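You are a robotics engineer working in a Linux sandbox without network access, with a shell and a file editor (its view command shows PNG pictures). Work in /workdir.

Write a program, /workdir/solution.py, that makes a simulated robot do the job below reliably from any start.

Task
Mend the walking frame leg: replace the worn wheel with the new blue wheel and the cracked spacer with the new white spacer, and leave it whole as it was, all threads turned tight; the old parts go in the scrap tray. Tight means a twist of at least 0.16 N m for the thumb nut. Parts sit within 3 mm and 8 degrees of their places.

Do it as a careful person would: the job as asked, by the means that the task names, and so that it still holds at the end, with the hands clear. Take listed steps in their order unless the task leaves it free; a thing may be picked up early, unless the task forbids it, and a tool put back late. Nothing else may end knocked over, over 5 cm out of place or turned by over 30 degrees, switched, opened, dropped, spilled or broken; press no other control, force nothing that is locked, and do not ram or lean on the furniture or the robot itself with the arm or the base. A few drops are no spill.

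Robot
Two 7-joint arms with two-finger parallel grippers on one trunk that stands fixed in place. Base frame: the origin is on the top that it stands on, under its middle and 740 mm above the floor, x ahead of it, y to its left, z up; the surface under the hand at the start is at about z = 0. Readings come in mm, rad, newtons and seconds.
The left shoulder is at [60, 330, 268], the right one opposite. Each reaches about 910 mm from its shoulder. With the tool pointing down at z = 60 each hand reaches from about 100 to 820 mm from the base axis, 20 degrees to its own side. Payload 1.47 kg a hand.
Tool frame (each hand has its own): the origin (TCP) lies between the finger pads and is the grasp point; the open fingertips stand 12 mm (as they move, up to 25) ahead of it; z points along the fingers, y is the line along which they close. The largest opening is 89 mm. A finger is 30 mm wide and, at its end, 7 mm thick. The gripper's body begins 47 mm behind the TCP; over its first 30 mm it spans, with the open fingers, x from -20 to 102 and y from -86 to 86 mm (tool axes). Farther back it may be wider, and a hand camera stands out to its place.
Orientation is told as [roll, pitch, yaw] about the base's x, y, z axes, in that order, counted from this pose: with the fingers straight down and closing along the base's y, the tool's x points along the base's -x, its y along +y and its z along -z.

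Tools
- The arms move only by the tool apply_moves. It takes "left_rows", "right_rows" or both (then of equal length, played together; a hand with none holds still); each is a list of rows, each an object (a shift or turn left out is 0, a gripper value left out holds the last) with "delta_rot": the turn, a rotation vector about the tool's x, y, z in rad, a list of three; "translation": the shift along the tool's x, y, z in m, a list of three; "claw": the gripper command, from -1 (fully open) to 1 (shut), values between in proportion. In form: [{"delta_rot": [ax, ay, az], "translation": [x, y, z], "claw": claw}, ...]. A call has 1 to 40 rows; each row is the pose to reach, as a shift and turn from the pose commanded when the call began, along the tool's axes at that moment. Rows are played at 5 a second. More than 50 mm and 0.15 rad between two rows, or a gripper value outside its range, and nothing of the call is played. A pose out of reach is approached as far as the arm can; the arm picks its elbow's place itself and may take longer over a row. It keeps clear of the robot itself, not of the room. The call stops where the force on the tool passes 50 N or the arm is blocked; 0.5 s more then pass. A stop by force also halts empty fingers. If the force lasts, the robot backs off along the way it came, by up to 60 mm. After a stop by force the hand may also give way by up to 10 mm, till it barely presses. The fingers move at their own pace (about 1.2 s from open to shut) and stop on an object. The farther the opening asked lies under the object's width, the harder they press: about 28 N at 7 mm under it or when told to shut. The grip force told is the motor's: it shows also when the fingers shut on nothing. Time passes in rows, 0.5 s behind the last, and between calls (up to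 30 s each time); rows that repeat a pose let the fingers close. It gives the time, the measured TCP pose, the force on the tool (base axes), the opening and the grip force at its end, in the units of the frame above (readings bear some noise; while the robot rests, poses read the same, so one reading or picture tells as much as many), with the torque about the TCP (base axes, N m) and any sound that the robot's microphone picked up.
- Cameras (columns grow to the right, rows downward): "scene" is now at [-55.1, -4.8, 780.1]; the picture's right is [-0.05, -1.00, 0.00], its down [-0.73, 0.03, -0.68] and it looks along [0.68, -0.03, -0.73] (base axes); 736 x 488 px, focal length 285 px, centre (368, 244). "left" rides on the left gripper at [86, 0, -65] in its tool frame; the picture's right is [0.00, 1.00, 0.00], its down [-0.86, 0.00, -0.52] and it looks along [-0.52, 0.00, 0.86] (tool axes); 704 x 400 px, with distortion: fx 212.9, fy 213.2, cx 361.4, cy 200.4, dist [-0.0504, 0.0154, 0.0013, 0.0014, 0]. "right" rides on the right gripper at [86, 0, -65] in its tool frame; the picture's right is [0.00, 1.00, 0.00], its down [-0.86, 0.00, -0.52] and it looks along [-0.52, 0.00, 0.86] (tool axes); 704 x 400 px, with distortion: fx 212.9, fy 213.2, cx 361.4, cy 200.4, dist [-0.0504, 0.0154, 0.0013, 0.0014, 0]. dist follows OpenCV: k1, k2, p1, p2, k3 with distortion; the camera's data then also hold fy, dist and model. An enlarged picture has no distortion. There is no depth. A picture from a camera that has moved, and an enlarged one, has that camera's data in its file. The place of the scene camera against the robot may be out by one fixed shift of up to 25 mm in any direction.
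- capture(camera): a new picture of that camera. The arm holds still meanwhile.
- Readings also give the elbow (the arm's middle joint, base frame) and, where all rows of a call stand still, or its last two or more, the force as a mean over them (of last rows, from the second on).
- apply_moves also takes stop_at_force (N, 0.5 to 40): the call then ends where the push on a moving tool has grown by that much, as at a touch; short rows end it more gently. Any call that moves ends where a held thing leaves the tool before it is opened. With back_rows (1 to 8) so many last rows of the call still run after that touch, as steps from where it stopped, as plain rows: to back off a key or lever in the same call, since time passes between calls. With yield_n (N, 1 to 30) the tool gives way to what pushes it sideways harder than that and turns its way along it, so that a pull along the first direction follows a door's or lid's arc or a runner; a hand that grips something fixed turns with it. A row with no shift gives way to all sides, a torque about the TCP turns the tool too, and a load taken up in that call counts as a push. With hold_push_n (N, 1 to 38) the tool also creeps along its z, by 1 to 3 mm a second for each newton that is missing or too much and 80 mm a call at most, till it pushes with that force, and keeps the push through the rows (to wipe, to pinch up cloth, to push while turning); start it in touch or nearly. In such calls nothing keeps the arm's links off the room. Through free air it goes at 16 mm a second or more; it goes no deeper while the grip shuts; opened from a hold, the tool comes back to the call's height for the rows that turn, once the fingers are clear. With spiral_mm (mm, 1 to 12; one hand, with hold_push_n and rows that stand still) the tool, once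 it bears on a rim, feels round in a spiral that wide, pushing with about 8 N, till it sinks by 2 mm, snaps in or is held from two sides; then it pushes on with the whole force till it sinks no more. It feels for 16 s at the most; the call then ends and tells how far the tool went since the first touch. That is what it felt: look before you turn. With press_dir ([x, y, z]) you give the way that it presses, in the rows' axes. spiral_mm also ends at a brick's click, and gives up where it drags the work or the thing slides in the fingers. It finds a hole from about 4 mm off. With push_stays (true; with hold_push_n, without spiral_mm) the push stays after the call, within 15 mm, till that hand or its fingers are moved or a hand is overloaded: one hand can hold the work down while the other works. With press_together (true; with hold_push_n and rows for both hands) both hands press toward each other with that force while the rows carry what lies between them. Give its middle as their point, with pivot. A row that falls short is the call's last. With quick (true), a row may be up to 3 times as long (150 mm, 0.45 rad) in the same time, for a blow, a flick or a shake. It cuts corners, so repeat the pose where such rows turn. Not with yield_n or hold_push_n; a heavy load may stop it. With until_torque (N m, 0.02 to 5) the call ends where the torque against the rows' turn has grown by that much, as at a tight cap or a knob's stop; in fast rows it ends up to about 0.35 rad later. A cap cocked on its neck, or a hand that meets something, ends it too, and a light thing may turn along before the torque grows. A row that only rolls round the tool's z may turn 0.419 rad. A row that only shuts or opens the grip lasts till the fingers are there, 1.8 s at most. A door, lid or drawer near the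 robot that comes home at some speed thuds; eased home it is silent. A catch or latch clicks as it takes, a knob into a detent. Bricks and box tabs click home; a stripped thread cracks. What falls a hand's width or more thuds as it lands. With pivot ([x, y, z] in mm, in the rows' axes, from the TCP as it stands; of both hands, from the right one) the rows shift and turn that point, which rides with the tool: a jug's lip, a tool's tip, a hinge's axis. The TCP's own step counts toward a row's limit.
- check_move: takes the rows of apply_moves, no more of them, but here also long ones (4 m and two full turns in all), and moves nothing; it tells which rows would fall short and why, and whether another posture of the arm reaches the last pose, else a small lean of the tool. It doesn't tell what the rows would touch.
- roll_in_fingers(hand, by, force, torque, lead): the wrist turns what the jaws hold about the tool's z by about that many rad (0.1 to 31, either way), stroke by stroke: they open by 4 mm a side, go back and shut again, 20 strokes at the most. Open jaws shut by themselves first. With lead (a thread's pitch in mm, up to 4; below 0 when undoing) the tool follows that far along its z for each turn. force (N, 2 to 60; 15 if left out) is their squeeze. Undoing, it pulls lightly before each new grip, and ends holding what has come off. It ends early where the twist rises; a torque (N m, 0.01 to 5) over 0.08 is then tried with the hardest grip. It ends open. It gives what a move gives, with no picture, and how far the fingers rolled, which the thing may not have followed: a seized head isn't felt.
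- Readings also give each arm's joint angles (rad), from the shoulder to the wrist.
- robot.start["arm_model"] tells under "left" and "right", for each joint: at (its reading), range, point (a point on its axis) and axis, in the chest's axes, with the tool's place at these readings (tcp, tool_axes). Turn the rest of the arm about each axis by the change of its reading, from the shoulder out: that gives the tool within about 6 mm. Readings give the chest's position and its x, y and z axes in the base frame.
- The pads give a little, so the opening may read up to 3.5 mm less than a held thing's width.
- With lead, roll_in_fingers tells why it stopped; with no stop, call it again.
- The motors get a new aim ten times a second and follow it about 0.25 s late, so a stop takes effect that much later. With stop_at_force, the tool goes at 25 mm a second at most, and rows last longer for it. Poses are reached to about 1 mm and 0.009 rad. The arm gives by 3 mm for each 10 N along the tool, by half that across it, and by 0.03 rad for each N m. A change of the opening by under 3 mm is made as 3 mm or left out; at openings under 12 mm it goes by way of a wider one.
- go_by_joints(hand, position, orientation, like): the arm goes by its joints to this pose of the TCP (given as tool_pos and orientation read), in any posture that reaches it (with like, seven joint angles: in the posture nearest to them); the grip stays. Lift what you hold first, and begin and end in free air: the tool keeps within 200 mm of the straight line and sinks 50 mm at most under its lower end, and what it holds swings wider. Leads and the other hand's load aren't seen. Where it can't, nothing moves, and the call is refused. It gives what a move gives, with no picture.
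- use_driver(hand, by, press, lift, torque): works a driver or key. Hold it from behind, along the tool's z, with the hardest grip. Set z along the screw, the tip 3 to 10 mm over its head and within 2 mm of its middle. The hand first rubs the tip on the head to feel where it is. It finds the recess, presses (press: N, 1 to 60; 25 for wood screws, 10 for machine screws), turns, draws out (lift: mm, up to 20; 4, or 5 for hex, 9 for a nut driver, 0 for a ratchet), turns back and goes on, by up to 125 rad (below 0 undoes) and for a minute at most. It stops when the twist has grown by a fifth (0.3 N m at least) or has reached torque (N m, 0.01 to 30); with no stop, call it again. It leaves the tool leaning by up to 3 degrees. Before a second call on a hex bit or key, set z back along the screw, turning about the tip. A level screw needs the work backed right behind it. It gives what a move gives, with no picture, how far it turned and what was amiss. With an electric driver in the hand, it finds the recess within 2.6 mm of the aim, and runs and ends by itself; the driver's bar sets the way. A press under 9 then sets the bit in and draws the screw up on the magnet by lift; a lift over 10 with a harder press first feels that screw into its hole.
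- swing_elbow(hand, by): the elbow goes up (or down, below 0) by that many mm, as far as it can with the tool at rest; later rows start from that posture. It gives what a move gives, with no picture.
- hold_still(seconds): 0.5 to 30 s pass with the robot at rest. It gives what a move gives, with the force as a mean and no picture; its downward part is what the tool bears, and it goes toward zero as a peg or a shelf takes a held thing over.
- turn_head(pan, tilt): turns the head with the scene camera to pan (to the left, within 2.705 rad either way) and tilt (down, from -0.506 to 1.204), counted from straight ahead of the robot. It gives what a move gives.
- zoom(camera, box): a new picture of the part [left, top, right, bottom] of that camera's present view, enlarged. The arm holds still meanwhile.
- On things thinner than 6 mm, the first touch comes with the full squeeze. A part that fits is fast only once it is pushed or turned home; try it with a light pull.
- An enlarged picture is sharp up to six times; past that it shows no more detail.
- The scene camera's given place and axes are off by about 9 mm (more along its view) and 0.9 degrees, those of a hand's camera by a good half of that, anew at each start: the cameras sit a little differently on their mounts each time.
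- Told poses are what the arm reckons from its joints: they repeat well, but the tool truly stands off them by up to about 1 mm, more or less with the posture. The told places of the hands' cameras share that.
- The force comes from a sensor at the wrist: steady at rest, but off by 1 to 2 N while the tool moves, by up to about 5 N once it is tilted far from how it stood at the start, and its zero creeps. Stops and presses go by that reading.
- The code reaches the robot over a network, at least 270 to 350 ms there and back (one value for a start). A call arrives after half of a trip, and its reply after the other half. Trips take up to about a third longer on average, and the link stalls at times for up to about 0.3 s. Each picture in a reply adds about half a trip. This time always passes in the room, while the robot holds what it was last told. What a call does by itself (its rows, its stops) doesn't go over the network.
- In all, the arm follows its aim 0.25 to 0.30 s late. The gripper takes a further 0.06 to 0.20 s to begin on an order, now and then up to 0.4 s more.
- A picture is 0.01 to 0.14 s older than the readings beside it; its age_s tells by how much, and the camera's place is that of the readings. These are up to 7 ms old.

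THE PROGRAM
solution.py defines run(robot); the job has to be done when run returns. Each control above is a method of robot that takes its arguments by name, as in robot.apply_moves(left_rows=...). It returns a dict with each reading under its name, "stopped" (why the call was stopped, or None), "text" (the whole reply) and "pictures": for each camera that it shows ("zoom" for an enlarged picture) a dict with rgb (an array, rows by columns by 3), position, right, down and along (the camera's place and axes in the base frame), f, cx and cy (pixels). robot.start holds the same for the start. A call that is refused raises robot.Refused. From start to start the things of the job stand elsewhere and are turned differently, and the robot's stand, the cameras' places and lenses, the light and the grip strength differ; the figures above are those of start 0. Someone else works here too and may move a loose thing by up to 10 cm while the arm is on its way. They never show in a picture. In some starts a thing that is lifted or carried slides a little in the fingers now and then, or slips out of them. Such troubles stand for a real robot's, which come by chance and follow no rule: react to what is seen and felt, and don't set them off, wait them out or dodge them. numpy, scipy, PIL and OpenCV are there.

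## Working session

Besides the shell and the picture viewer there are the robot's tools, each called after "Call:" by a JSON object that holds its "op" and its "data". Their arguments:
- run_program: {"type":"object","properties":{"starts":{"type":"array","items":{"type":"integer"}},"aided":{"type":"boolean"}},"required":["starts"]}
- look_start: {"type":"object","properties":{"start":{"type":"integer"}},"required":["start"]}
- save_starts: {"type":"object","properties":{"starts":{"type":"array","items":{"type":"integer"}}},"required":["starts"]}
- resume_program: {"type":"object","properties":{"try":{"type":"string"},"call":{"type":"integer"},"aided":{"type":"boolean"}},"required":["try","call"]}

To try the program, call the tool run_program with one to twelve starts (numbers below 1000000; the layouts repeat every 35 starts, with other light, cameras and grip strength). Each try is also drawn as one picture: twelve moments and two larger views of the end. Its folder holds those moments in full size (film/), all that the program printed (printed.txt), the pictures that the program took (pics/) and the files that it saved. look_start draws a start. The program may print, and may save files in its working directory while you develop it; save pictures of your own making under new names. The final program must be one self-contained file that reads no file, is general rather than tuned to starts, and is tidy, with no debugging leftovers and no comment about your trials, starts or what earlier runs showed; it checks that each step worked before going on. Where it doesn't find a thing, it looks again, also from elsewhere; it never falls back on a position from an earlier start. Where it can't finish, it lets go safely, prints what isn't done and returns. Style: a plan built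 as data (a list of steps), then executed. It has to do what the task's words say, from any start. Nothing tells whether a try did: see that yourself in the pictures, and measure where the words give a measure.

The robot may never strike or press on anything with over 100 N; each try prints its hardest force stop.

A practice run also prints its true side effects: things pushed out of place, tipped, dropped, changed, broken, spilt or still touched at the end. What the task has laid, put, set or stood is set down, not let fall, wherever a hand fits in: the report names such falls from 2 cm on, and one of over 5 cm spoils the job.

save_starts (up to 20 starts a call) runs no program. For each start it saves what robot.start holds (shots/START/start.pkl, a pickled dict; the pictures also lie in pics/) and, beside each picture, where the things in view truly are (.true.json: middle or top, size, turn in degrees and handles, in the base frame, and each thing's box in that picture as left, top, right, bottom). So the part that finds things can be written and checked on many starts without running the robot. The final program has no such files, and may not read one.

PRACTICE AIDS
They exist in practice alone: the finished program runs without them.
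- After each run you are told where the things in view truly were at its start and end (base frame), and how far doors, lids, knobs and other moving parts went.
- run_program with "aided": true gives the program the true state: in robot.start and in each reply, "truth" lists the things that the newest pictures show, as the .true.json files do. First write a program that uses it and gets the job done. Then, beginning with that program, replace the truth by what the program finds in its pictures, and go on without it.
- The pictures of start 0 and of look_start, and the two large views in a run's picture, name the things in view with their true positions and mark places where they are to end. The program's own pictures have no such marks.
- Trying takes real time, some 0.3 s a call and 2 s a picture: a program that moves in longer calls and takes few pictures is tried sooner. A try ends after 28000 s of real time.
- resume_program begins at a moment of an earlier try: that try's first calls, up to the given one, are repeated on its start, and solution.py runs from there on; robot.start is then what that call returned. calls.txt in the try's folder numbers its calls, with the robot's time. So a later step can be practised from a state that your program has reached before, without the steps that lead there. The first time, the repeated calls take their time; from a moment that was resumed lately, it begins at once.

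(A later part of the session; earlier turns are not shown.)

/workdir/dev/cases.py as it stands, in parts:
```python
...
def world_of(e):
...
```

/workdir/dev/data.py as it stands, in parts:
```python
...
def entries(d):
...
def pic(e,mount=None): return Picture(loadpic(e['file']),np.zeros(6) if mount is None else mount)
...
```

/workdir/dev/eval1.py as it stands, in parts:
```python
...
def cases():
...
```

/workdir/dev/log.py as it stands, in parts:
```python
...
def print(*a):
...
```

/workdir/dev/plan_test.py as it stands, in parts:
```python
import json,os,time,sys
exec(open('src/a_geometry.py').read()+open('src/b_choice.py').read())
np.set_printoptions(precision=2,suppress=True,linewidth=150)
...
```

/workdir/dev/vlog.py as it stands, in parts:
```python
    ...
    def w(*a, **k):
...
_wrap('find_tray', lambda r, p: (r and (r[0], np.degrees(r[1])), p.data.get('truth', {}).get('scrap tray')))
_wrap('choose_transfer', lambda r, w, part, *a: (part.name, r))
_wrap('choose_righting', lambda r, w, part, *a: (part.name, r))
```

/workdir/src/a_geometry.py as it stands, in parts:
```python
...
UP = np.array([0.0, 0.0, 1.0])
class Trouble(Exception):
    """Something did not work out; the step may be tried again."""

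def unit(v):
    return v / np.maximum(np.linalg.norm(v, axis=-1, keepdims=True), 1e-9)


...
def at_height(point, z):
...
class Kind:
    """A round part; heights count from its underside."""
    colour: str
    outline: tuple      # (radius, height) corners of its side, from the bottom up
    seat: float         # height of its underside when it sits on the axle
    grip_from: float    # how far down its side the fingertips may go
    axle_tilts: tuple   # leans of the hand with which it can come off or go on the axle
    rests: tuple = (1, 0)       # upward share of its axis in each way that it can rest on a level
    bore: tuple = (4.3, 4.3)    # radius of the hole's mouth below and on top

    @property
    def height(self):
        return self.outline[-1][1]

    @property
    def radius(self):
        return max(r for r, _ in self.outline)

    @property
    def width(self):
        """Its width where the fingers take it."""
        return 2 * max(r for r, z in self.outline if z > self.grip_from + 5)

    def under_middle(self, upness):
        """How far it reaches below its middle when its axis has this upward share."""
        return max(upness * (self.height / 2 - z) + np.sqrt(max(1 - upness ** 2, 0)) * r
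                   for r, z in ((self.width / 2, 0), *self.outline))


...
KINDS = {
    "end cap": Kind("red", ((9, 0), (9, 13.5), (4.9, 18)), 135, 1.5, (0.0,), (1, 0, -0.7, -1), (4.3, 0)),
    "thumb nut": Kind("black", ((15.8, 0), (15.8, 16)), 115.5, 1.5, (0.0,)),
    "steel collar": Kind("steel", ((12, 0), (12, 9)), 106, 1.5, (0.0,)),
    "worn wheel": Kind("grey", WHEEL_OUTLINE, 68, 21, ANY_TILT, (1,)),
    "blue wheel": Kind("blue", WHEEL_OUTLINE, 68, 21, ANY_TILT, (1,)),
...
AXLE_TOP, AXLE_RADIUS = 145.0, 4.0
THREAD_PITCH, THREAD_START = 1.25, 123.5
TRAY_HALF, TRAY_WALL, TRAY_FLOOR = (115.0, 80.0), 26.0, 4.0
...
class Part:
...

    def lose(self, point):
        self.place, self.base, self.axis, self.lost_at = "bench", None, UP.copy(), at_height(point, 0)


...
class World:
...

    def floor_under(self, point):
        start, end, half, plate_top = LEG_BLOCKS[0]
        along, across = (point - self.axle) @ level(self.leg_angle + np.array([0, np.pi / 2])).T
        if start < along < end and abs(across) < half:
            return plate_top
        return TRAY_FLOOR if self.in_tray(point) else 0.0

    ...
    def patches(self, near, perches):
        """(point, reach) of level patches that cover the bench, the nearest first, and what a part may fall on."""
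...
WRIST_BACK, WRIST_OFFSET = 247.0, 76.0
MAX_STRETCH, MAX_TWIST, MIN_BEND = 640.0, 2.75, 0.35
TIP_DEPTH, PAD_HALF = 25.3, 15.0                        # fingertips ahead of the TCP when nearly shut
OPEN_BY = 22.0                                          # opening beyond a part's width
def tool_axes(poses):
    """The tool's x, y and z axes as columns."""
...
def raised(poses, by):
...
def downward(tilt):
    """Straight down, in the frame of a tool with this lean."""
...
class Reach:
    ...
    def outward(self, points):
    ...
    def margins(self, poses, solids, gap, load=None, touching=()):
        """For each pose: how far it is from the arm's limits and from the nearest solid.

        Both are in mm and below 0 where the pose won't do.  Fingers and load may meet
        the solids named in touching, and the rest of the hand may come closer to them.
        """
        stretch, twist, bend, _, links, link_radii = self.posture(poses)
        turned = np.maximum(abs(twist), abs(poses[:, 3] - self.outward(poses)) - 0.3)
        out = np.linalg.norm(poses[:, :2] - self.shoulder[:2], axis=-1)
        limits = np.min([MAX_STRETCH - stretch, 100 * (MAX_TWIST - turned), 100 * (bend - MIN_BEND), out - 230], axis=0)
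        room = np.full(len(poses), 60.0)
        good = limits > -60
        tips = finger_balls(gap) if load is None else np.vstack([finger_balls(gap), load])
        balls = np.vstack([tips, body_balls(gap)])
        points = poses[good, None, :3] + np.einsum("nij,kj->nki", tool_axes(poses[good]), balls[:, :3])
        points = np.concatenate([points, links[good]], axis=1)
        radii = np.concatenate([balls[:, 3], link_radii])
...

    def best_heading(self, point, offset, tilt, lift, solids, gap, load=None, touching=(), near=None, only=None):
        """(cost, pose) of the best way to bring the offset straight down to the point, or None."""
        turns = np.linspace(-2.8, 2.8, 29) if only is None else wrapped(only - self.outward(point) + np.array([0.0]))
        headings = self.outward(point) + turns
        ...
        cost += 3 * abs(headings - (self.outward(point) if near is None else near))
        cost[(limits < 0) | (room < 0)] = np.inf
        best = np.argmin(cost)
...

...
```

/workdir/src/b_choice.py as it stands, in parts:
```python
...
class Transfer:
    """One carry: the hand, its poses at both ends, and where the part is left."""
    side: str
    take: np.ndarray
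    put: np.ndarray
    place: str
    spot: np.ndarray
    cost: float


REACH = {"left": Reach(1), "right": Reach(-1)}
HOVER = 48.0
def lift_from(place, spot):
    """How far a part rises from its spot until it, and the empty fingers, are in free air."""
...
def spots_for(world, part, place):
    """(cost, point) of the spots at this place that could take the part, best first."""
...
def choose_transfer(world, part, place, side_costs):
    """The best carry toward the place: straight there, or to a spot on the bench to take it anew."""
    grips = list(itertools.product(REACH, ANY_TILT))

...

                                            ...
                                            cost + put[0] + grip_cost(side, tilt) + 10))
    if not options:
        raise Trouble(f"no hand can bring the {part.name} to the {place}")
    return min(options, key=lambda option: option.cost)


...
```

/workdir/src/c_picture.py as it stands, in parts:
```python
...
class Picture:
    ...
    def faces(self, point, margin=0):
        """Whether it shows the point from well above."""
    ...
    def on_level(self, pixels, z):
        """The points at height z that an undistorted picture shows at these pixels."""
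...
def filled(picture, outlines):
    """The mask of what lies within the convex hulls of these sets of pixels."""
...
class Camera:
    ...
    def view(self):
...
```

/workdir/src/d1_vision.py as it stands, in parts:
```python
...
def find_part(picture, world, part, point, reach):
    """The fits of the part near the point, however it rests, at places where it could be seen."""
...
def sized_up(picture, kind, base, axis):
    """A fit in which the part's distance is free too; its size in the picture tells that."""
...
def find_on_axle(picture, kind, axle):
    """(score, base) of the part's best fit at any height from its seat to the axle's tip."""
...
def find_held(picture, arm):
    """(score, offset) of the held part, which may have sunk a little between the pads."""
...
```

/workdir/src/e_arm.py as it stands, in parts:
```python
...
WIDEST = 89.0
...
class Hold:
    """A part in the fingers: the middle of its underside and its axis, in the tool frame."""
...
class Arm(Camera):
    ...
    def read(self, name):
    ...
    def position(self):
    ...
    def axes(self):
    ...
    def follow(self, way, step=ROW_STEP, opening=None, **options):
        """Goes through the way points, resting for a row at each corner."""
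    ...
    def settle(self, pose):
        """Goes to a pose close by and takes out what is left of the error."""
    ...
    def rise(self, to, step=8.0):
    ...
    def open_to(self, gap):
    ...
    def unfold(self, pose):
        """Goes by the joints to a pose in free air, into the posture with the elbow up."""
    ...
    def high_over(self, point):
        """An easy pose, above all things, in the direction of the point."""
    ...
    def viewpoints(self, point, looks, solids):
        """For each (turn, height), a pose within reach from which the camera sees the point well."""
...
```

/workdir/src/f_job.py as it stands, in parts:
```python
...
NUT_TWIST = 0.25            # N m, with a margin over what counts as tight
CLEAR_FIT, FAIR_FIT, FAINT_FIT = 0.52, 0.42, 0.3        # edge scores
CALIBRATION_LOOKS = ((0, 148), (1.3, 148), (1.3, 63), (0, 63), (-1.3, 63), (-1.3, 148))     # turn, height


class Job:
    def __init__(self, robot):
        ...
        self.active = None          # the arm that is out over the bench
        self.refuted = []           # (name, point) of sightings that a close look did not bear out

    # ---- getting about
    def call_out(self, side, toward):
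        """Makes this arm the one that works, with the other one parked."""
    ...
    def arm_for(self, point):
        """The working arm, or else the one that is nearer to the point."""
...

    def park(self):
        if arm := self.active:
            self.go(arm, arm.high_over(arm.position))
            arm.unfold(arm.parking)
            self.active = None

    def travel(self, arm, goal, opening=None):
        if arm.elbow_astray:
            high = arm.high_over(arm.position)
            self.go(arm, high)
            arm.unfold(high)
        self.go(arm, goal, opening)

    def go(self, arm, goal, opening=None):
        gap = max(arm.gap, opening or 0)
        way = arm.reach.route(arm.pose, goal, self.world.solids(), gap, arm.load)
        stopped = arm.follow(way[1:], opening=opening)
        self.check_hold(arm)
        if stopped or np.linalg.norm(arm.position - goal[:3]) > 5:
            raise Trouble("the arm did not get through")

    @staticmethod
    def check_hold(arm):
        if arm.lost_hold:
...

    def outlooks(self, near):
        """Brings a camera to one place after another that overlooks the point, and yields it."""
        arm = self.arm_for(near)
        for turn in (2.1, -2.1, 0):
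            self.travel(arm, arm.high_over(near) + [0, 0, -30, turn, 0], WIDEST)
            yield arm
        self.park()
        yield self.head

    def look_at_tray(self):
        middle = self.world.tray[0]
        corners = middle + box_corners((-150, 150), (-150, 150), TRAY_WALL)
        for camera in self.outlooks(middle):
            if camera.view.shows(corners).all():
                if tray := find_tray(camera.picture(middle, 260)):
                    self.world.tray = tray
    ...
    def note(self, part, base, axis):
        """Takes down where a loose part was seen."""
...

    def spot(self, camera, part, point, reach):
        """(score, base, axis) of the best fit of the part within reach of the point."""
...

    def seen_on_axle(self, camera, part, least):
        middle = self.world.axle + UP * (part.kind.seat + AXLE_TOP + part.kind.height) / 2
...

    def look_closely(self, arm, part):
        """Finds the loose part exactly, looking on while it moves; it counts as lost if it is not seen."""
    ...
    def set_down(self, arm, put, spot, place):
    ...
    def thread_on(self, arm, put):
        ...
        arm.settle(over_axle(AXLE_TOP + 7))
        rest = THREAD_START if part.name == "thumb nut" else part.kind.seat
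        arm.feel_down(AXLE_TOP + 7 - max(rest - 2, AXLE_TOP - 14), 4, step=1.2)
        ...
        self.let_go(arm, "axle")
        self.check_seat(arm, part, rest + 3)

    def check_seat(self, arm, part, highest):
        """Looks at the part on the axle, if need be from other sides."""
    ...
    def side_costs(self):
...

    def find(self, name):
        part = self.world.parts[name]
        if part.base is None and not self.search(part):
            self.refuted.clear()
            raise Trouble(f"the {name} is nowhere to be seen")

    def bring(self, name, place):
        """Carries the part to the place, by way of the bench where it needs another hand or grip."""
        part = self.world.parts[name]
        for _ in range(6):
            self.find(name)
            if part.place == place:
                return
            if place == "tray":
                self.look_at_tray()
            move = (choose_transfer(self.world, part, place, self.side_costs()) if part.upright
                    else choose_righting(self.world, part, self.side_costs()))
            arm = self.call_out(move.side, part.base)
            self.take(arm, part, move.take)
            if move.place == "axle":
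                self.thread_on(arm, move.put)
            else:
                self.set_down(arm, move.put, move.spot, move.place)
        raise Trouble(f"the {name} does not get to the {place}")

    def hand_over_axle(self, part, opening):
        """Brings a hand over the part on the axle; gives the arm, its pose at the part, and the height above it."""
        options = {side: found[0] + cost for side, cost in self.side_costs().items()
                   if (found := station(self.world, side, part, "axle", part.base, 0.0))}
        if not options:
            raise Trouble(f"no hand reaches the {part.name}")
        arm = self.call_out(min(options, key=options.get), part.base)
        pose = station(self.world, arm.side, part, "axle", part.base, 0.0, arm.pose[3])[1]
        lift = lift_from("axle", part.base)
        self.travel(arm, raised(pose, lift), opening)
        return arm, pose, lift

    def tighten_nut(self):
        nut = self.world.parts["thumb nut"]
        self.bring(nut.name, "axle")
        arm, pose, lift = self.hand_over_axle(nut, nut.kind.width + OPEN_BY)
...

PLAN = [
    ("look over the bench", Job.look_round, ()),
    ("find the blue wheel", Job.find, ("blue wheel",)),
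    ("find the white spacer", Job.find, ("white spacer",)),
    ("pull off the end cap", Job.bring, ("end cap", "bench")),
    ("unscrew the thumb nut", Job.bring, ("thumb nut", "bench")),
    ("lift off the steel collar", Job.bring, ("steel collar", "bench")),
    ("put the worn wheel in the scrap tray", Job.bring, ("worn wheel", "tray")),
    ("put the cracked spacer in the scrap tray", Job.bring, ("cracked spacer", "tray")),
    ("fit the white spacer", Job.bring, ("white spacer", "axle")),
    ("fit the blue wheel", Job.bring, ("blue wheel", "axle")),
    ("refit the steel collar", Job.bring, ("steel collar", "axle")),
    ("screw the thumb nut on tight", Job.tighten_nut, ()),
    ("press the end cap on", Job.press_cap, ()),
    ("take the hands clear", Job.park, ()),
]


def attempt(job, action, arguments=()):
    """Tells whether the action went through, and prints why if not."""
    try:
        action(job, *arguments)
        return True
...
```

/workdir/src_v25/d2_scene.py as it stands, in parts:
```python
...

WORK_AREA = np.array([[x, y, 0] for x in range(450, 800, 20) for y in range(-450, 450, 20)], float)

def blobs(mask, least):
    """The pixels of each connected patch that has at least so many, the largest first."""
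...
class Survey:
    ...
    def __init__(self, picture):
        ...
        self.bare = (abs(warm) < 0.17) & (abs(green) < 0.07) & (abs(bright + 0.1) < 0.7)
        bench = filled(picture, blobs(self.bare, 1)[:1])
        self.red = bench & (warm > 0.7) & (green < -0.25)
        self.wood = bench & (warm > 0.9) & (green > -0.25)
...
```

View /workdir/m.png

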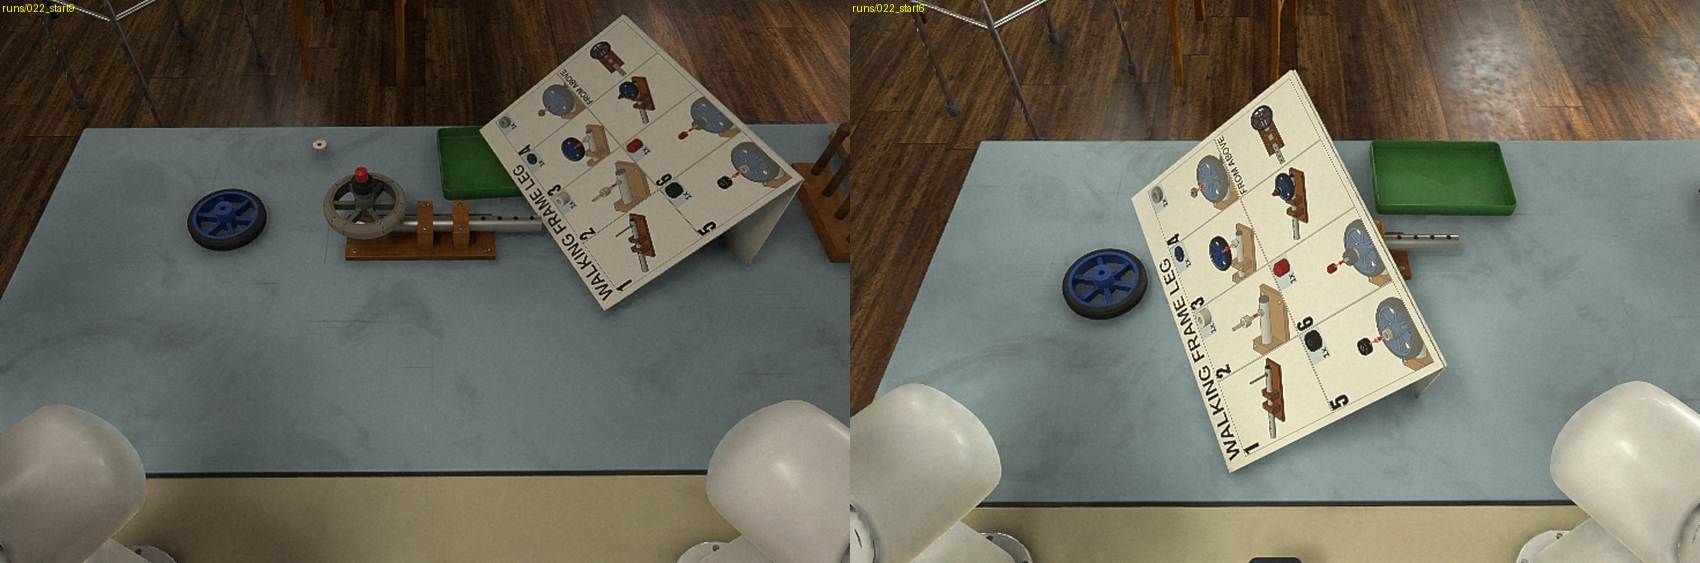

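```bash
cd /workdir && cat > t.py <<'EOF'
exec(open('dev/cases.py').read())
import re
rows=[]
for f in glob.glob('runs/02[0156]_*/log.txt'):
    for l in open(f):
        m=re.match(r'\s+#\d+ t\d+ (\w) (\S+) \[([^\]]*)\].*q237 \[([^\]]*)\] el (\d+)',l)
        if m:
            pose=np.array(m[3].split(),float); R=REACH['left' if m[1]=='l' else 'right']
            rows.append((pose[4],pose[3]-R.outward(pose),int(m[5]),np.linalg.norm(pose[:2]-R.shoulder[:2])))
A=np.array(rows)
for t0,t1 in ((-1.2,-.85),(-.85,-.6),(-.6,-.4),(-.4,-.1),(-.1,.1),(.1,.4),(.4,.6),(.6,1)):
    print((t0,t1),end=' ')
    for a,b in ((0,.3),(.3,.6),(.6,1),(1,1.6),(1.6,2.3),(2.3,4)):
        m=(A[:,0]>=t0)&(A[:,0]<t1)&(abs(A[:,1])>=a)&(abs(A[:,1])<b)
        print(f"{m.sum():4d}:{np.percentile(A[m,2],[50,100]).astype(int)}" if m.any() else '-',end=' ')
    print()
class FakeArm: pass
for d in sorted(glob.glob('runs/025_*')):
    out=[]
    for e in entries(d)[:90]:
        if e['why'][1]=='seen_on_axle' and e['why'][2]=='check_seat' or e['why'][1]=='seen_on_axle' and len(out)<12:
            p=pic(e,e.get('mount',e['head'])); w=world_of(e); s,b=find_on_axle(p,KINDS[e['part']],w.axle); out.append(f"{e['part'][:3]}{'S' if e['why'][2]=='check_seat' else '?'} {s:.2f} z{b[2]:.0f}")
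        if e['why'][1]=='thread_on':
            p=pic(e,e['mount']); a=FakeArm(); n,o,ax=e['hold']; a.hold=Hold(Part(n,'hand'),o,ax,e['gap']); a.position,a.axes=e['position'],e['axes']; a.held_base=a.position+a.axes@o
            s,off=find_held(p,a); out.append(f"{n[:3]}H {s:.2f} {(off-o)[[0,2]].round(1)}")
    print(d[9:],*out,sep='; ')
EOF
python3 t.py
```

```text
(-1.2, -0.85) -   20:[ 70 326]   55:[ 69 343]   15:[ 21 201] - - 
(-0.85, -0.6) -    4:[ 5 48]   65:[ 44 203]    8:[15 61] - - 
(-0.6, -0.4)    2:[73 77]   10:[21 34]   16:[36 75]   19:[24 95] - - 
(-0.4, -0.1)   20:[32 74]   13:[14 54]   37:[29 41]   49:[28 98]    6:[ 2 50]    3:[11 19] 
(-0.1, 0.1)  958:[ 11 201]  150:[ 7 43]  127:[20 42]  310:[ 16 129]  222:[ 2 85]  154:[ 65 214] 
(0.1, 0.4) -    2:[1 3]    2:[13 14]    4:[12 13] -    4:[51 51] 
(0.4, 0.6) -    4:[21 30]   17:[17 23]   62:[26 51]   77:[16 70] - 
(0.6, 1)    4:[8 9]   12:[26 37] - - - - 
start0; whiH 0.33 [-0.4 -0.9]; whiS 0.50 z52; bluH 0.42 [0.4 0.9]; bluS 0.46 z68; steH 0.41 [-0.3 -0.7]; steS 0.41 z106; thuH 0.44 [-0.1 -0.3]; thuS 0.47 z123; thuS 0.53 z116; endH 0.44 [-0.  -0.1]; endS 0.63 z135
start1; whiH 0.38 [-0.4 -1. ]; whiS 0.43 z55; bluH 0.50 [-0. -0.]; bluS 0.51 z66; steH 0.51 [-0.1 -0.3]; steS 0.40 z105; thuH 0.61 [-0.1 -0.2]; thuS 0.50 z123; thuS 0.49 z115; endH 0.59 [-0.  -0.1]; endS 0.70 z135
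start11
start13
start16; end? 0.00 z137; ste? 0.09 z103; whiH 0.32 [-0.2 -0.5]; whiS 0.42 z52; bluH 0.51 [0.5 1.2]; bluS 0.58 z66; steH 0.37 [-0.1 -0.3]; steS 0.45 z106; thuH 0.55 [0.1 0.3]; thuS 0.51 z123; thuS 0.55 z115; end? 0.00 z132
start2; whiH 0.44 [-0.3 -0.7]; whiS 0.29 z51; bluH 0.28 [0.2 0.5]; bluS 0.46 z65; steH 0.57 [-0.5 -1.2]; steS 0.40 z103; thuH 0.53 [-0.  -0.1]; thuS 0.47 z123; thuS 0.49 z116; endH 0.42 [-0.1 -0.1]; endS 0.67 z135
start4; ste? 0.05 z144; ste? 0.09 z142; whiH 0.46 [-0.2 -0.6]; whiS 0.43 z51; bluH 0.54 [0.5 1.1]; bluS 0.54 z68; ste? 0.00 z108
start8; whiH 0.48 [-0.2 -0.5]; whiS 0.42 z52; blu? 0.00 z66; bluH 0.44 [-0.2 -0.6]; bluS 0.53 z67; steH 0.46 [-0. -0.]; steS 0.35 z106; thuH 0.48 [0.1 0.2]; thuS 0.46 z123; thuS 0.57 z116; endH 0.49 [-0.1 -0.2]; endS 0.58 z135
```

```bash
cd /workdir && python3 - <<'EOF'
def sub(p,*pairs):
    s=open(p).read()
    for a,b in pairs:
        if isinstance(a,tuple): a=s[s.index(a[0]):s.index(a[1])] if a[1] else s[s.index(a[0]):]
        assert a in s,a
        s=s.replace(a,b)
    open(p,'w').write(s)
open('dev/ed.py','w').write('''def sub(p,*pairs):
    s=open(p).read()
    for a,b in pairs:
        if isinstance(a,tuple):
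            i=s.index(a[0]); s=s[:i]+b+(s[s.index(a[1],i):] if a[1] else '')
        else:
            assert a in s,a
            s=s.replace(a,b)
    open(p,'w').write(s)
''')
exec(open('dev/ed.py').read())
sub('src/a_geometry.py',
('''def unit(v):''','''class OutOfHand(Trouble):
    """A part can't be found, or can't be reached where it is."""


def unit(v):'''),
('''    seat: float         # height of its underside when it sits on the axle
''','''    seat: float         # height of its underside when it sits on the axle
    rise: float         # how far above that it stays until it is screwed or pressed home
'''),
('135, 1.5, (0.0,), (1,','135, 7, 1.5, (0.0,), (1,'),('115.5, 1.5','115.5, 8, 1.5'),('106, 1.5','106, 0, 1.5'),('68, 21','68, 0, 21'),('52, 1.5','52, 0, 1.5'),
('THREAD_PITCH, THREAD_START = 1.25, 123.5','THREAD_PITCH = 1.25'),
('''    def floor_under(self''','''    def settled(self, part, place):
        """Whether the part is at the place: on the axle, right down it; on the bench, clear of the wheel."""
        if part.place != place:
            return False
        if place == "axle":
            return part.base[2] < part.kind.seat + part.kind.rise + 5
        return place == "tray" or np.linalg.norm(part.base - self.axle) > 100

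    def floor_under(self'''),
('''        turned = np.maximum(abs(twist), abs(poses[:, 3] - self.outward(poses)) - 0.3)
''','''        turn = poses[:, 3] - self.outward(poses)
        turned = np.maximum(abs(twist), abs(turn) - 0.3)
        skew = np.maximum(-poses[:, 4] - 0.45, 0) * abs(np.sin(turn))       # this makes the elbow drift
'''),
('''        limits = np.min([MAX_STRETCH - stretch, 100 * (MAX_TWIST - turned), 100 * (bend - MIN_BEND), out - 230], axis=0)
''','''        limits = np.min([MAX_STRETCH - stretch, 100 * (MAX_TWIST - turned), 100 * (bend - MIN_BEND),
                         400 * (MAX_SKEW - skew), out - 230], axis=0)
'''),
('MAX_STRETCH, MAX_TWIST, MIN_BEND = 640.0, 2.75, 0.35','MAX_STRETCH, MAX_TWIST, MIN_BEND, MAX_SKEW = 640.0, 2.75, 0.35, 0.12'),
('''load=None, touching=(), near=None, only=None):
        """(cost, pose) of the best way to bring the offset straight down to the point, or None."""
''','''load=None, touching=(), near=None, only=None,
                     least_room=0):
        """(cost, pose) of the best way to bring the offset straight down to the point, or None."""
'''),
('cost[(limits < 0) | (room < 0)] = np.inf','cost += 10 * np.maximum(0, -room)\n        cost[(limits < 0) | (room < least_room)] = np.inf'),
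)
sub('src/b_choice.py',
('''    """One carry: the hand, its poses at both ends, and where the part is left."""
    side: str
    take: np.ndarray
    put: np.ndarray
    place: str
    spot: np.ndarray
    cost: float
''','''    """One carry: the hand, its poses at both ends, and where the part is left."""
    side: str
    take: np.ndarray
    put: np.ndarray
    place: str
    spot: np.ndarray
    cost: float
    open_by: float = OPEN_BY
'''),
('''    """The best carry toward the place: straight there, or to a spot on the bench to take it anew."""
''','''    """The best carry toward the place (straight there, or to a spot on the bench to take it anew), or None."""
'''),
(('    if not options:\n        raise Trouble(f"no hand can bring',None),'''    return min(options, key=lambda option: option.cost, default=None)


# Leans of the hand for taking a part that has fallen, and for leaving it more nearly upright, to settle.
RESCUE_TILTS = ((0.26, -0.78), (0.52, -0.52), (0.52, -0.78), (0.0, -0.78), (-0.52, 0.52), (-0.78, 0.52),
                (-0.26, 0.52), (0.0, 0.0), (-0.26, -0.26), (-0.52, -0.52), (0.26, 0.26))
RESCUE_OPEN_BY = 13.0


def rescue_grip(part, upness, take_tilt, put_tilt, shifts):
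    """Where in the tool frame the fallen part's middle should lie so that the fingertips stay off the bench."""
    middles = np.array([(x, 0, z) for x in shifts for z in range(12, 24)], float)

    def fingers_below(tilt, part_upness):
        corner = PAD_HALF * abs(np.sin(tilt)) + TIP_DEPTH * np.cos(tilt)
        return corner - middles @ downward(tilt) - part.kind.under_middle(part_upness)
    cost = np.maximum(fingers_below(put_tilt, upness), 0) + 0.6 * middles[:, 2] + 0.2 * abs(middles[:, 0])
    return middles[np.argmin(cost + 10 * np.maximum(fingers_below(take_tilt, part.axis[2]) + 1.2, 0))]


def choose_rescue(world, part, side_costs, failed):
    """The best carry that stands a fallen part up on the bench, or at least brings it into the open, or None.

    failed holds the poses in which the fingers did not get it.
    """
    kind, takes = part.kind, []
    solids = [solid for solid in world.solids() if solid[0] != part.name]
    bearing = np.arctan2(part.axis[1], part.axis[0])
    quarters = (None,) if abs(part.axis[2]) > 0.9 else range(4) if abs(part.axis[2]) < 0.2 else (0, 2)
    for side, (take_tilt, put_tilt), quarter, shifts in itertools.product(REACH, RESCUE_TILTS, quarters,
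                                                                          (range(-8, 9), [-9], [9])):
        heading = None if quarter is None else bearing + quarter * np.pi / 2
        axis = part.axis @ tool_axes(np.array([0, 0, 0, heading or 0.0, take_tilt]))
        upness = -axis @ downward(put_tilt)
        upness = abs(upness) if kind.bore[1] else upness
        if upness < part.axis[2] - 0.01:
            continue
        grip = rescue_grip(part, upness, take_tilt, put_tilt, shifts)
        gap = (kind.height if quarter in (1, 3) else kind.width) + RESCUE_OPEN_BY
        if take := REACH[side].best_heading(part.middle, grip, take_tilt, HOVER, solids, gap, only=heading,
                                            least_room=-7):
            again = sum(np.linalg.norm((take[1] - pose) * [1, 1, 1, 20, 20]) < 8 for pose in failed)
            cost = take[0] + side_costs[side] + 200 * (1 - upness) + 4 * grip[2] + abs(grip[0]) + 150 * again
            takes.append((cost, side, take[1], grip, put_tilt))
    options, spots = [], [spot for _, spot in spots_for(world, part, "bench")[:90:3]]
    for cost, side, take, grip, put_tilt in sorted(takes, key=lambda take: take[0])[:12]:
        for spot in spots:
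            if put := REACH[side].best_heading(spot + UP * (kind.height / 2 + 4), grip, put_tilt, HOVER, solids,
                                               kind.width + OPEN_BY, near=take[3], least_room=15):
                far = 0.05 * np.linalg.norm(spot - world.axle)
                options.append(Transfer(side, take, put[1], "bench", spot, cost + put[0] + far, RESCUE_OPEN_BY))
    return min(options, key=lambda option: option.cost, default=None)
'''))
sub('src/d2_scene.py',
('''        bench = filled(picture, blobs(self.bare, 1)[:1])
''','''        pixels = np.moveaxis(np.indices(picture.size), 0, -1).transpose(1, 0, 2)
        bench = filled(picture, blobs(self.bare, 1)[:1]) & (picture.on_level(pixels, 0)[..., 0] > BENCH_FROM)
'''),
('WORK_AREA = ','BENCH_FROM = 165.0          # nearer than this is the robot\'s own stand\nWORK_AREA = '))
sub('src/f_job.py',
('CLEAR_FIT, FAIR_FIT, FAINT_FIT = 0.52, 0.42, 0.3        # edge scores','CLEAR_FIT, FAIR_FIT, FAINT_FIT = 0.48, 0.37, 0.24       # edge scores\n# Places to look from: the turn of the hand from straight outward, and its height over the thing.'),
('(-1.3, 148))     # turn, height\n','(-1.3, 148))\nCLOSE_LOOKS = ((0, 75), (1.3, 75), (-1.3, 75), (0, 190), (2.2, 190), (-2.2, 190))\nHIGH_LOOKS = ((1.5, 260), (-1.5, 260))\n'),
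('''        self.refuted = []           # (name, point) of sightings that a close look did not bear out
''','''        self.failed_grips = []      # poses in which the fingers did not get their part
'''),
(('    def park(self):','    def go(self'),'''    def park(self):
        if arm := self.active:
            self.go_high(arm)
            arm.unfold(arm.parking)
            self.active = None

    def go_high(self, arm):
        """Gets the hand above all things, from where the arm can go on by its joints."""
        try:
            self.go(arm, arm.high_over(arm.position))
        except Trouble:
            self.check_hold(arm)
            arm.rise(330)
            if arm.position[2] < 280:
                raise

    def travel(self, arm, goal, opening=None):
        if arm.elbow_astray:
            self.go_high(arm)
            arm.unfold(arm.high_over(arm.position))
        self.go(arm, goal, opening)

'''),
(('    def outlooks(self','    def look_at_tray'),'''    def outlooks(self, near):
        """Brings a camera to one place after another that overlooks the point, and yields it."""
        for turn in (2.1, -2.1):
            arm = self.arm_for(near)
            self.travel(arm, arm.high_over(near) + [0, 0, -30, turn, 0], WIDEST)
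            yield arm
        for point, look in zip((near, self.world.axle), HIGH_LOOKS):
            arm = self.arm_for(near)
            for pose in arm.viewpoints(point + [50, 0, 0], [look], self.world.solids()):
                self.travel(arm, pose, WIDEST)
                yield arm
        self.park()
        yield self.head

'''),
(('    def spot(self','    def seen_on_axle'),'''    def sightings(self, part):
        """Looks from one place after another, and yields (score, base, axis) of where the part may be."""
        world, doubtful, told = self.world, [], []
        near = world.axle if part.lost_at is None else part.lost_at

        def best_untold():
            fresh = [fit for fit in doubtful if all(np.linalg.norm(fit[1] - base) > 20 for base in told)]
            return max(fresh, default=(0, None, None), key=lambda fit: fit[0])

        def tell(least, most):
            for _ in range(most):
                if (fit := best_untold())[0] > least:
                    told.append(fit[1])
                    yield fit
        for camera in self.outlooks(near):
            if part.lost_at is not None and self.seen_on_axle(camera, part, FAINT_FIT):
                return
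            for point, reach in world.patches(near, perches=part.lost_at is not None):
                if best_untold()[0] < CLEAR_FIT and camera.view.faces(point):
                    picture = camera.picture(point + UP * part.kind.height / 2, 1.3 * reach + 0.6 * part.kind.radius)
                    doubtful += find_part(picture, world, part, point, reach)
            yield from tell(FAIR_FIT, 2)
        yield from tell(FAINT_FIT, 3)

    def search(self, part):
        """Looks for the part until a close look bears a sighting out."""
        first_time, near = part.lost_at is None, part.lost_at
        for score, base, axis in self.sightings(part):
            self.note(part, base, axis)
            if first_time and score > CLEAR_FIT:
                return
            for side in sorted(REACH, key=self.side_costs().get):
                if self.arms[side].viewpoints(part.middle, CLOSE_LOOKS, self.world.solids()):
                    if self.look_closely(self.call_out(side, part.base), part, from_here=False):
                        return
                    break
            part.lose(near)

'''),
(('    def look_closely(self','    @staticmethod\n    def pull_off'),'''    def watch(self, arm, part):
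        """Finds the loose part exactly, looking on while it moves; tells whether it was seen."""
        for _ in range(5):
            before = part.middle
            floor = before[2] - part.kind.under_middle(part.axis[2])
            if part.place != "perch":
                floor = self.world.floor_under(before)
            for reach in (20, 80):
                picture = arm.picture(before, part.kind.radius + reach + 15)
                fits = find_part(picture, self.world, part, at_height(before, floor), reach)
                if fits and (sized := sized_up(picture, part.kind, *fits[0][1:]))[0] > FAIR_FIT:
                    break
            else:
                return False
            (_, base, axis), measured = fits[0], sized[1]
            self.note(part, measured if part.place == "perch" or measured[2] > base[2] + 7 else base, axis)
            if np.linalg.norm(part.middle - before) < 3:
                break
        return True

    def look_closely(self, arm, part, from_here=True):
        """Watches the part, if need be from other sides; it counts as lost if it is not seen."""
        if from_here and self.watch(arm, part):
            return True
        for pose in arm.viewpoints(part.middle, CLOSE_LOOKS, self.world.solids())[:3]:
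            self.travel(arm, pose, WIDEST)
            if self.watch(arm, part):
                return True
        part.lose(part.middle)
        return False

    # ---- taking

    def take(self, arm, part, pose, open_by):
        """Takes the part up; tells whether it did, and not that the part was no longer as planned."""
        planned, axis, lift = part.middle, part.axis, lift_from(part.place, part.base)
        opening = part.width_along(tool_axes(pose)[:, 1]) + open_by
        self.travel(arm, raised(pose, lift), opening)
        if part.place != "axle":
            over = arm.position
            if (not self.look_closely(arm, part) or np.linalg.norm(part.middle - planned) > 12
                    or abs(part.axis @ axis) < 0.985):
                return False
            pose = pose + [*(part.middle - planned), 0, 0]
            if np.linalg.norm(arm.position - over) > 1:
                self.travel(arm, raised(pose, lift), opening)
        self.failed_grips.append(pose)
        self.grip(arm, part, pose, lift)
        self.failed_grips.pop()
        if part.fast:
            {"end cap": self.pull_off, "thumb nut": self.screw_off}[part.name](arm)
            part.fast = False
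        part.place = "hand"
        arm.rise(pose[2] + lift, step=5)
        self.check_hold(arm)
        return True

    @staticmethod
    def grip(arm, part, pose, lift):
        """Sinks from lift above the pose and shuts the fingers on the part."""
        kind = part.kind
        clear = raised(pose, min(2 * kind.under_middle(part.axis[2]) - kind.grip_from + 5, lift))
        if (arm.follow([raised(pose, lift), clear], step=8, stop_at_force=5)
                or arm.follow([pose], step=3, stop_at_force=5)):
            raise Trouble(f"the fingers met something over the {part.name}")
        arm.settle(pose)
        arm.open_to(0)
        if not -4 < arm.gap - part.width_along(arm.axes[:, 1]) < 2:
            raise Trouble(f"the fingers missed the {part.name}")
        middle, axis = (part.middle - arm.position) @ arm.axes * [1, 0, 1], part.axis @ arm.axes
        axis = unit(axis * ([0, 1, 0] if abs(axis[1]) > 0.7 else [1, 0, 1]))
        arm.hold = Hold(part, middle - axis * kind.height / 2, axis, arm.gap)

'''),
('rest = THREAD_START if part.name == "thumb nut" else part.kind.seat','rest = part.kind.seat + (0 if part.name == "end cap" else part.kind.rise)'),
('self.check_seat(arm, part, rest + 3)','self.check_seat(arm, part, part.kind.seat + part.kind.rise + 5)'),
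(('    def find(self, name):','    def hand_over_axle'),'''    def find(self, name):
        part = self.world.parts[name]
        if part.base is None:
            self.search(part)
        if part.base is None:
            raise OutOfHand(f"the {name} is nowhere to be seen")

    def bring(self, name, place):
        """Carries the part to the place, by way of the bench where it needs another hand or grip."""
        world, part = self.world, self.world.parts[name]
        for _ in range(8):
            self.find(name)
            if world.settled(part, place):
                return
            if place == "tray":
                self.look_at_tray()
            move = choose_transfer(world, part, place, self.side_costs()) if part.upright else None
            if part.place != "axle" and (move is None or likeness(move.take, self.failed_grips) > 1):
                move = choose_rescue(world, part, self.side_costs(), self.failed_grips) or move
            if move is None:
                raise OutOfHand(f"no hand can bring the {name} to the {place}")
            arm = self.call_out(move.side, part.base)
            if not self.take(arm, part, move.take, move.open_by):
                print(f"  the {name} is not as it was")
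            elif move.place == "axle":
                self.thread_on(arm, move.put)
            else:
                self.set_down(arm, move.put, move.spot, move.place)
        raise Trouble(f"the {name} does not get to the {place}")

    def put_away(self, place, *names):
        """Brings the parts to the place; one that has strayed out of sight or reach may wait till later."""
        for name in names:
            try:
                self.bring(name, place)
            except OutOfHand as trouble:
                if self.world.parts[name].place == "axle":
                    raise
                print(f"  {trouble} for now")

'''),
(('PLAN = [','def attempt('),'''PLAN = [
    ("look over the bench", Job.look_round, ()),
    ("find the blue wheel", Job.find, ("blue wheel",)),
    ("find the white spacer", Job.find, ("white spacer",)),
    ("pull off the end cap", Job.put_away, ("bench", "end cap")),
    ("unscrew the thumb nut", Job.put_away, ("bench", "thumb nut")),
    ("lift off the steel collar", Job.put_away, ("bench", "steel collar")),
    ("lift off the worn wheel", Job.put_away, ("tray", "worn wheel")),
    ("lift off the cracked spacer", Job.put_away, ("tray", "cracked spacer")),
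    ("gather what has strayed", Job.put_away, ("bench", "steel collar", "thumb nut", "end cap")),
    ("fit the white spacer", Job.bring, ("white spacer", "axle")),
    ("fit the blue wheel", Job.bring, ("blue wheel", "axle")),
    ("refit the steel collar", Job.bring, ("steel collar", "axle")),
    ("screw the thumb nut on tight", Job.tighten_nut, ()),
    ("press the end cap on", Job.press_cap, ()),
    ("leave the worn wheel in the scrap tray", Job.bring, ("worn wheel", "tray")),
    ("leave the cracked spacer in the scrap tray", Job.bring, ("cracked spacer", "tray")),
    ("take the hands clear", Job.park, ()),
]


'''))
sub('src/a_geometry.py',('''    def lose(self, point):
        self.place, self.base, self.axis, self.lost_at = "bench", None, UP.copy(), at_height(point, 0)
''','''    def width_along(self, direction):
        return self.kind.height if abs(self.axis @ direction) > 0.7 else self.kind.width

    def lose(self, near):
        self.place, self.base, self.axis = "bench", None, UP.copy()
        self.lost_at = None if near is None else at_height(near, 0)
'''))
sub('src/b_choice.py',('''            again = sum(np.linalg.norm((take[1] - pose) * [1, 1, 1, 20, 20]) < 8 for pose in failed)
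            cost = take[0] + side_costs[side] + 200 * (1 - upness) + 4 * grip[2] + abs(grip[0]) + 150 * again
            takes.append((cost, side, take[1], grip, put_tilt))
''','''            cost = take[0] + side_costs[side] + 200 * (1 - upness) + 4 * grip[2] + abs(grip[0])
            takes.append((cost + 150 * likeness(take[1], failed), side, take[1], grip, put_tilt))
'''),('''def choose_rescue(''','''def likeness(pose, poses):
    """How many of the poses are much like this one."""
    return sum(np.linalg.norm((pose - other) * [1, 1, 1, 20, 20]) < 8 for other in poses)


def choose_rescue('''))
sub('dev/vlog.py',("'choose_righting'","'choose_rescue'"),("(part.name, r))\n_wrap('choose_rescue'","(part.name, _mv(r)))\n_wrap('choose_rescue'"),("(part.name, r))","(part.name, part.middle, part.axis, _mv(r)))"),
("_nm = ","_mv = lambda r: r and f'{r.side} {r.take} -> {r.put} {r.place} cost {r.cost:.0f}'\n_nm = "))
EOF
python3 build.py log vlog; grep -n "def dot" -A2 src/a_geometry.py | head -3
```

```text
1773 lines
31:def dot(a, b):
32-    return np.sum(a * b, axis=-1)
33-
```

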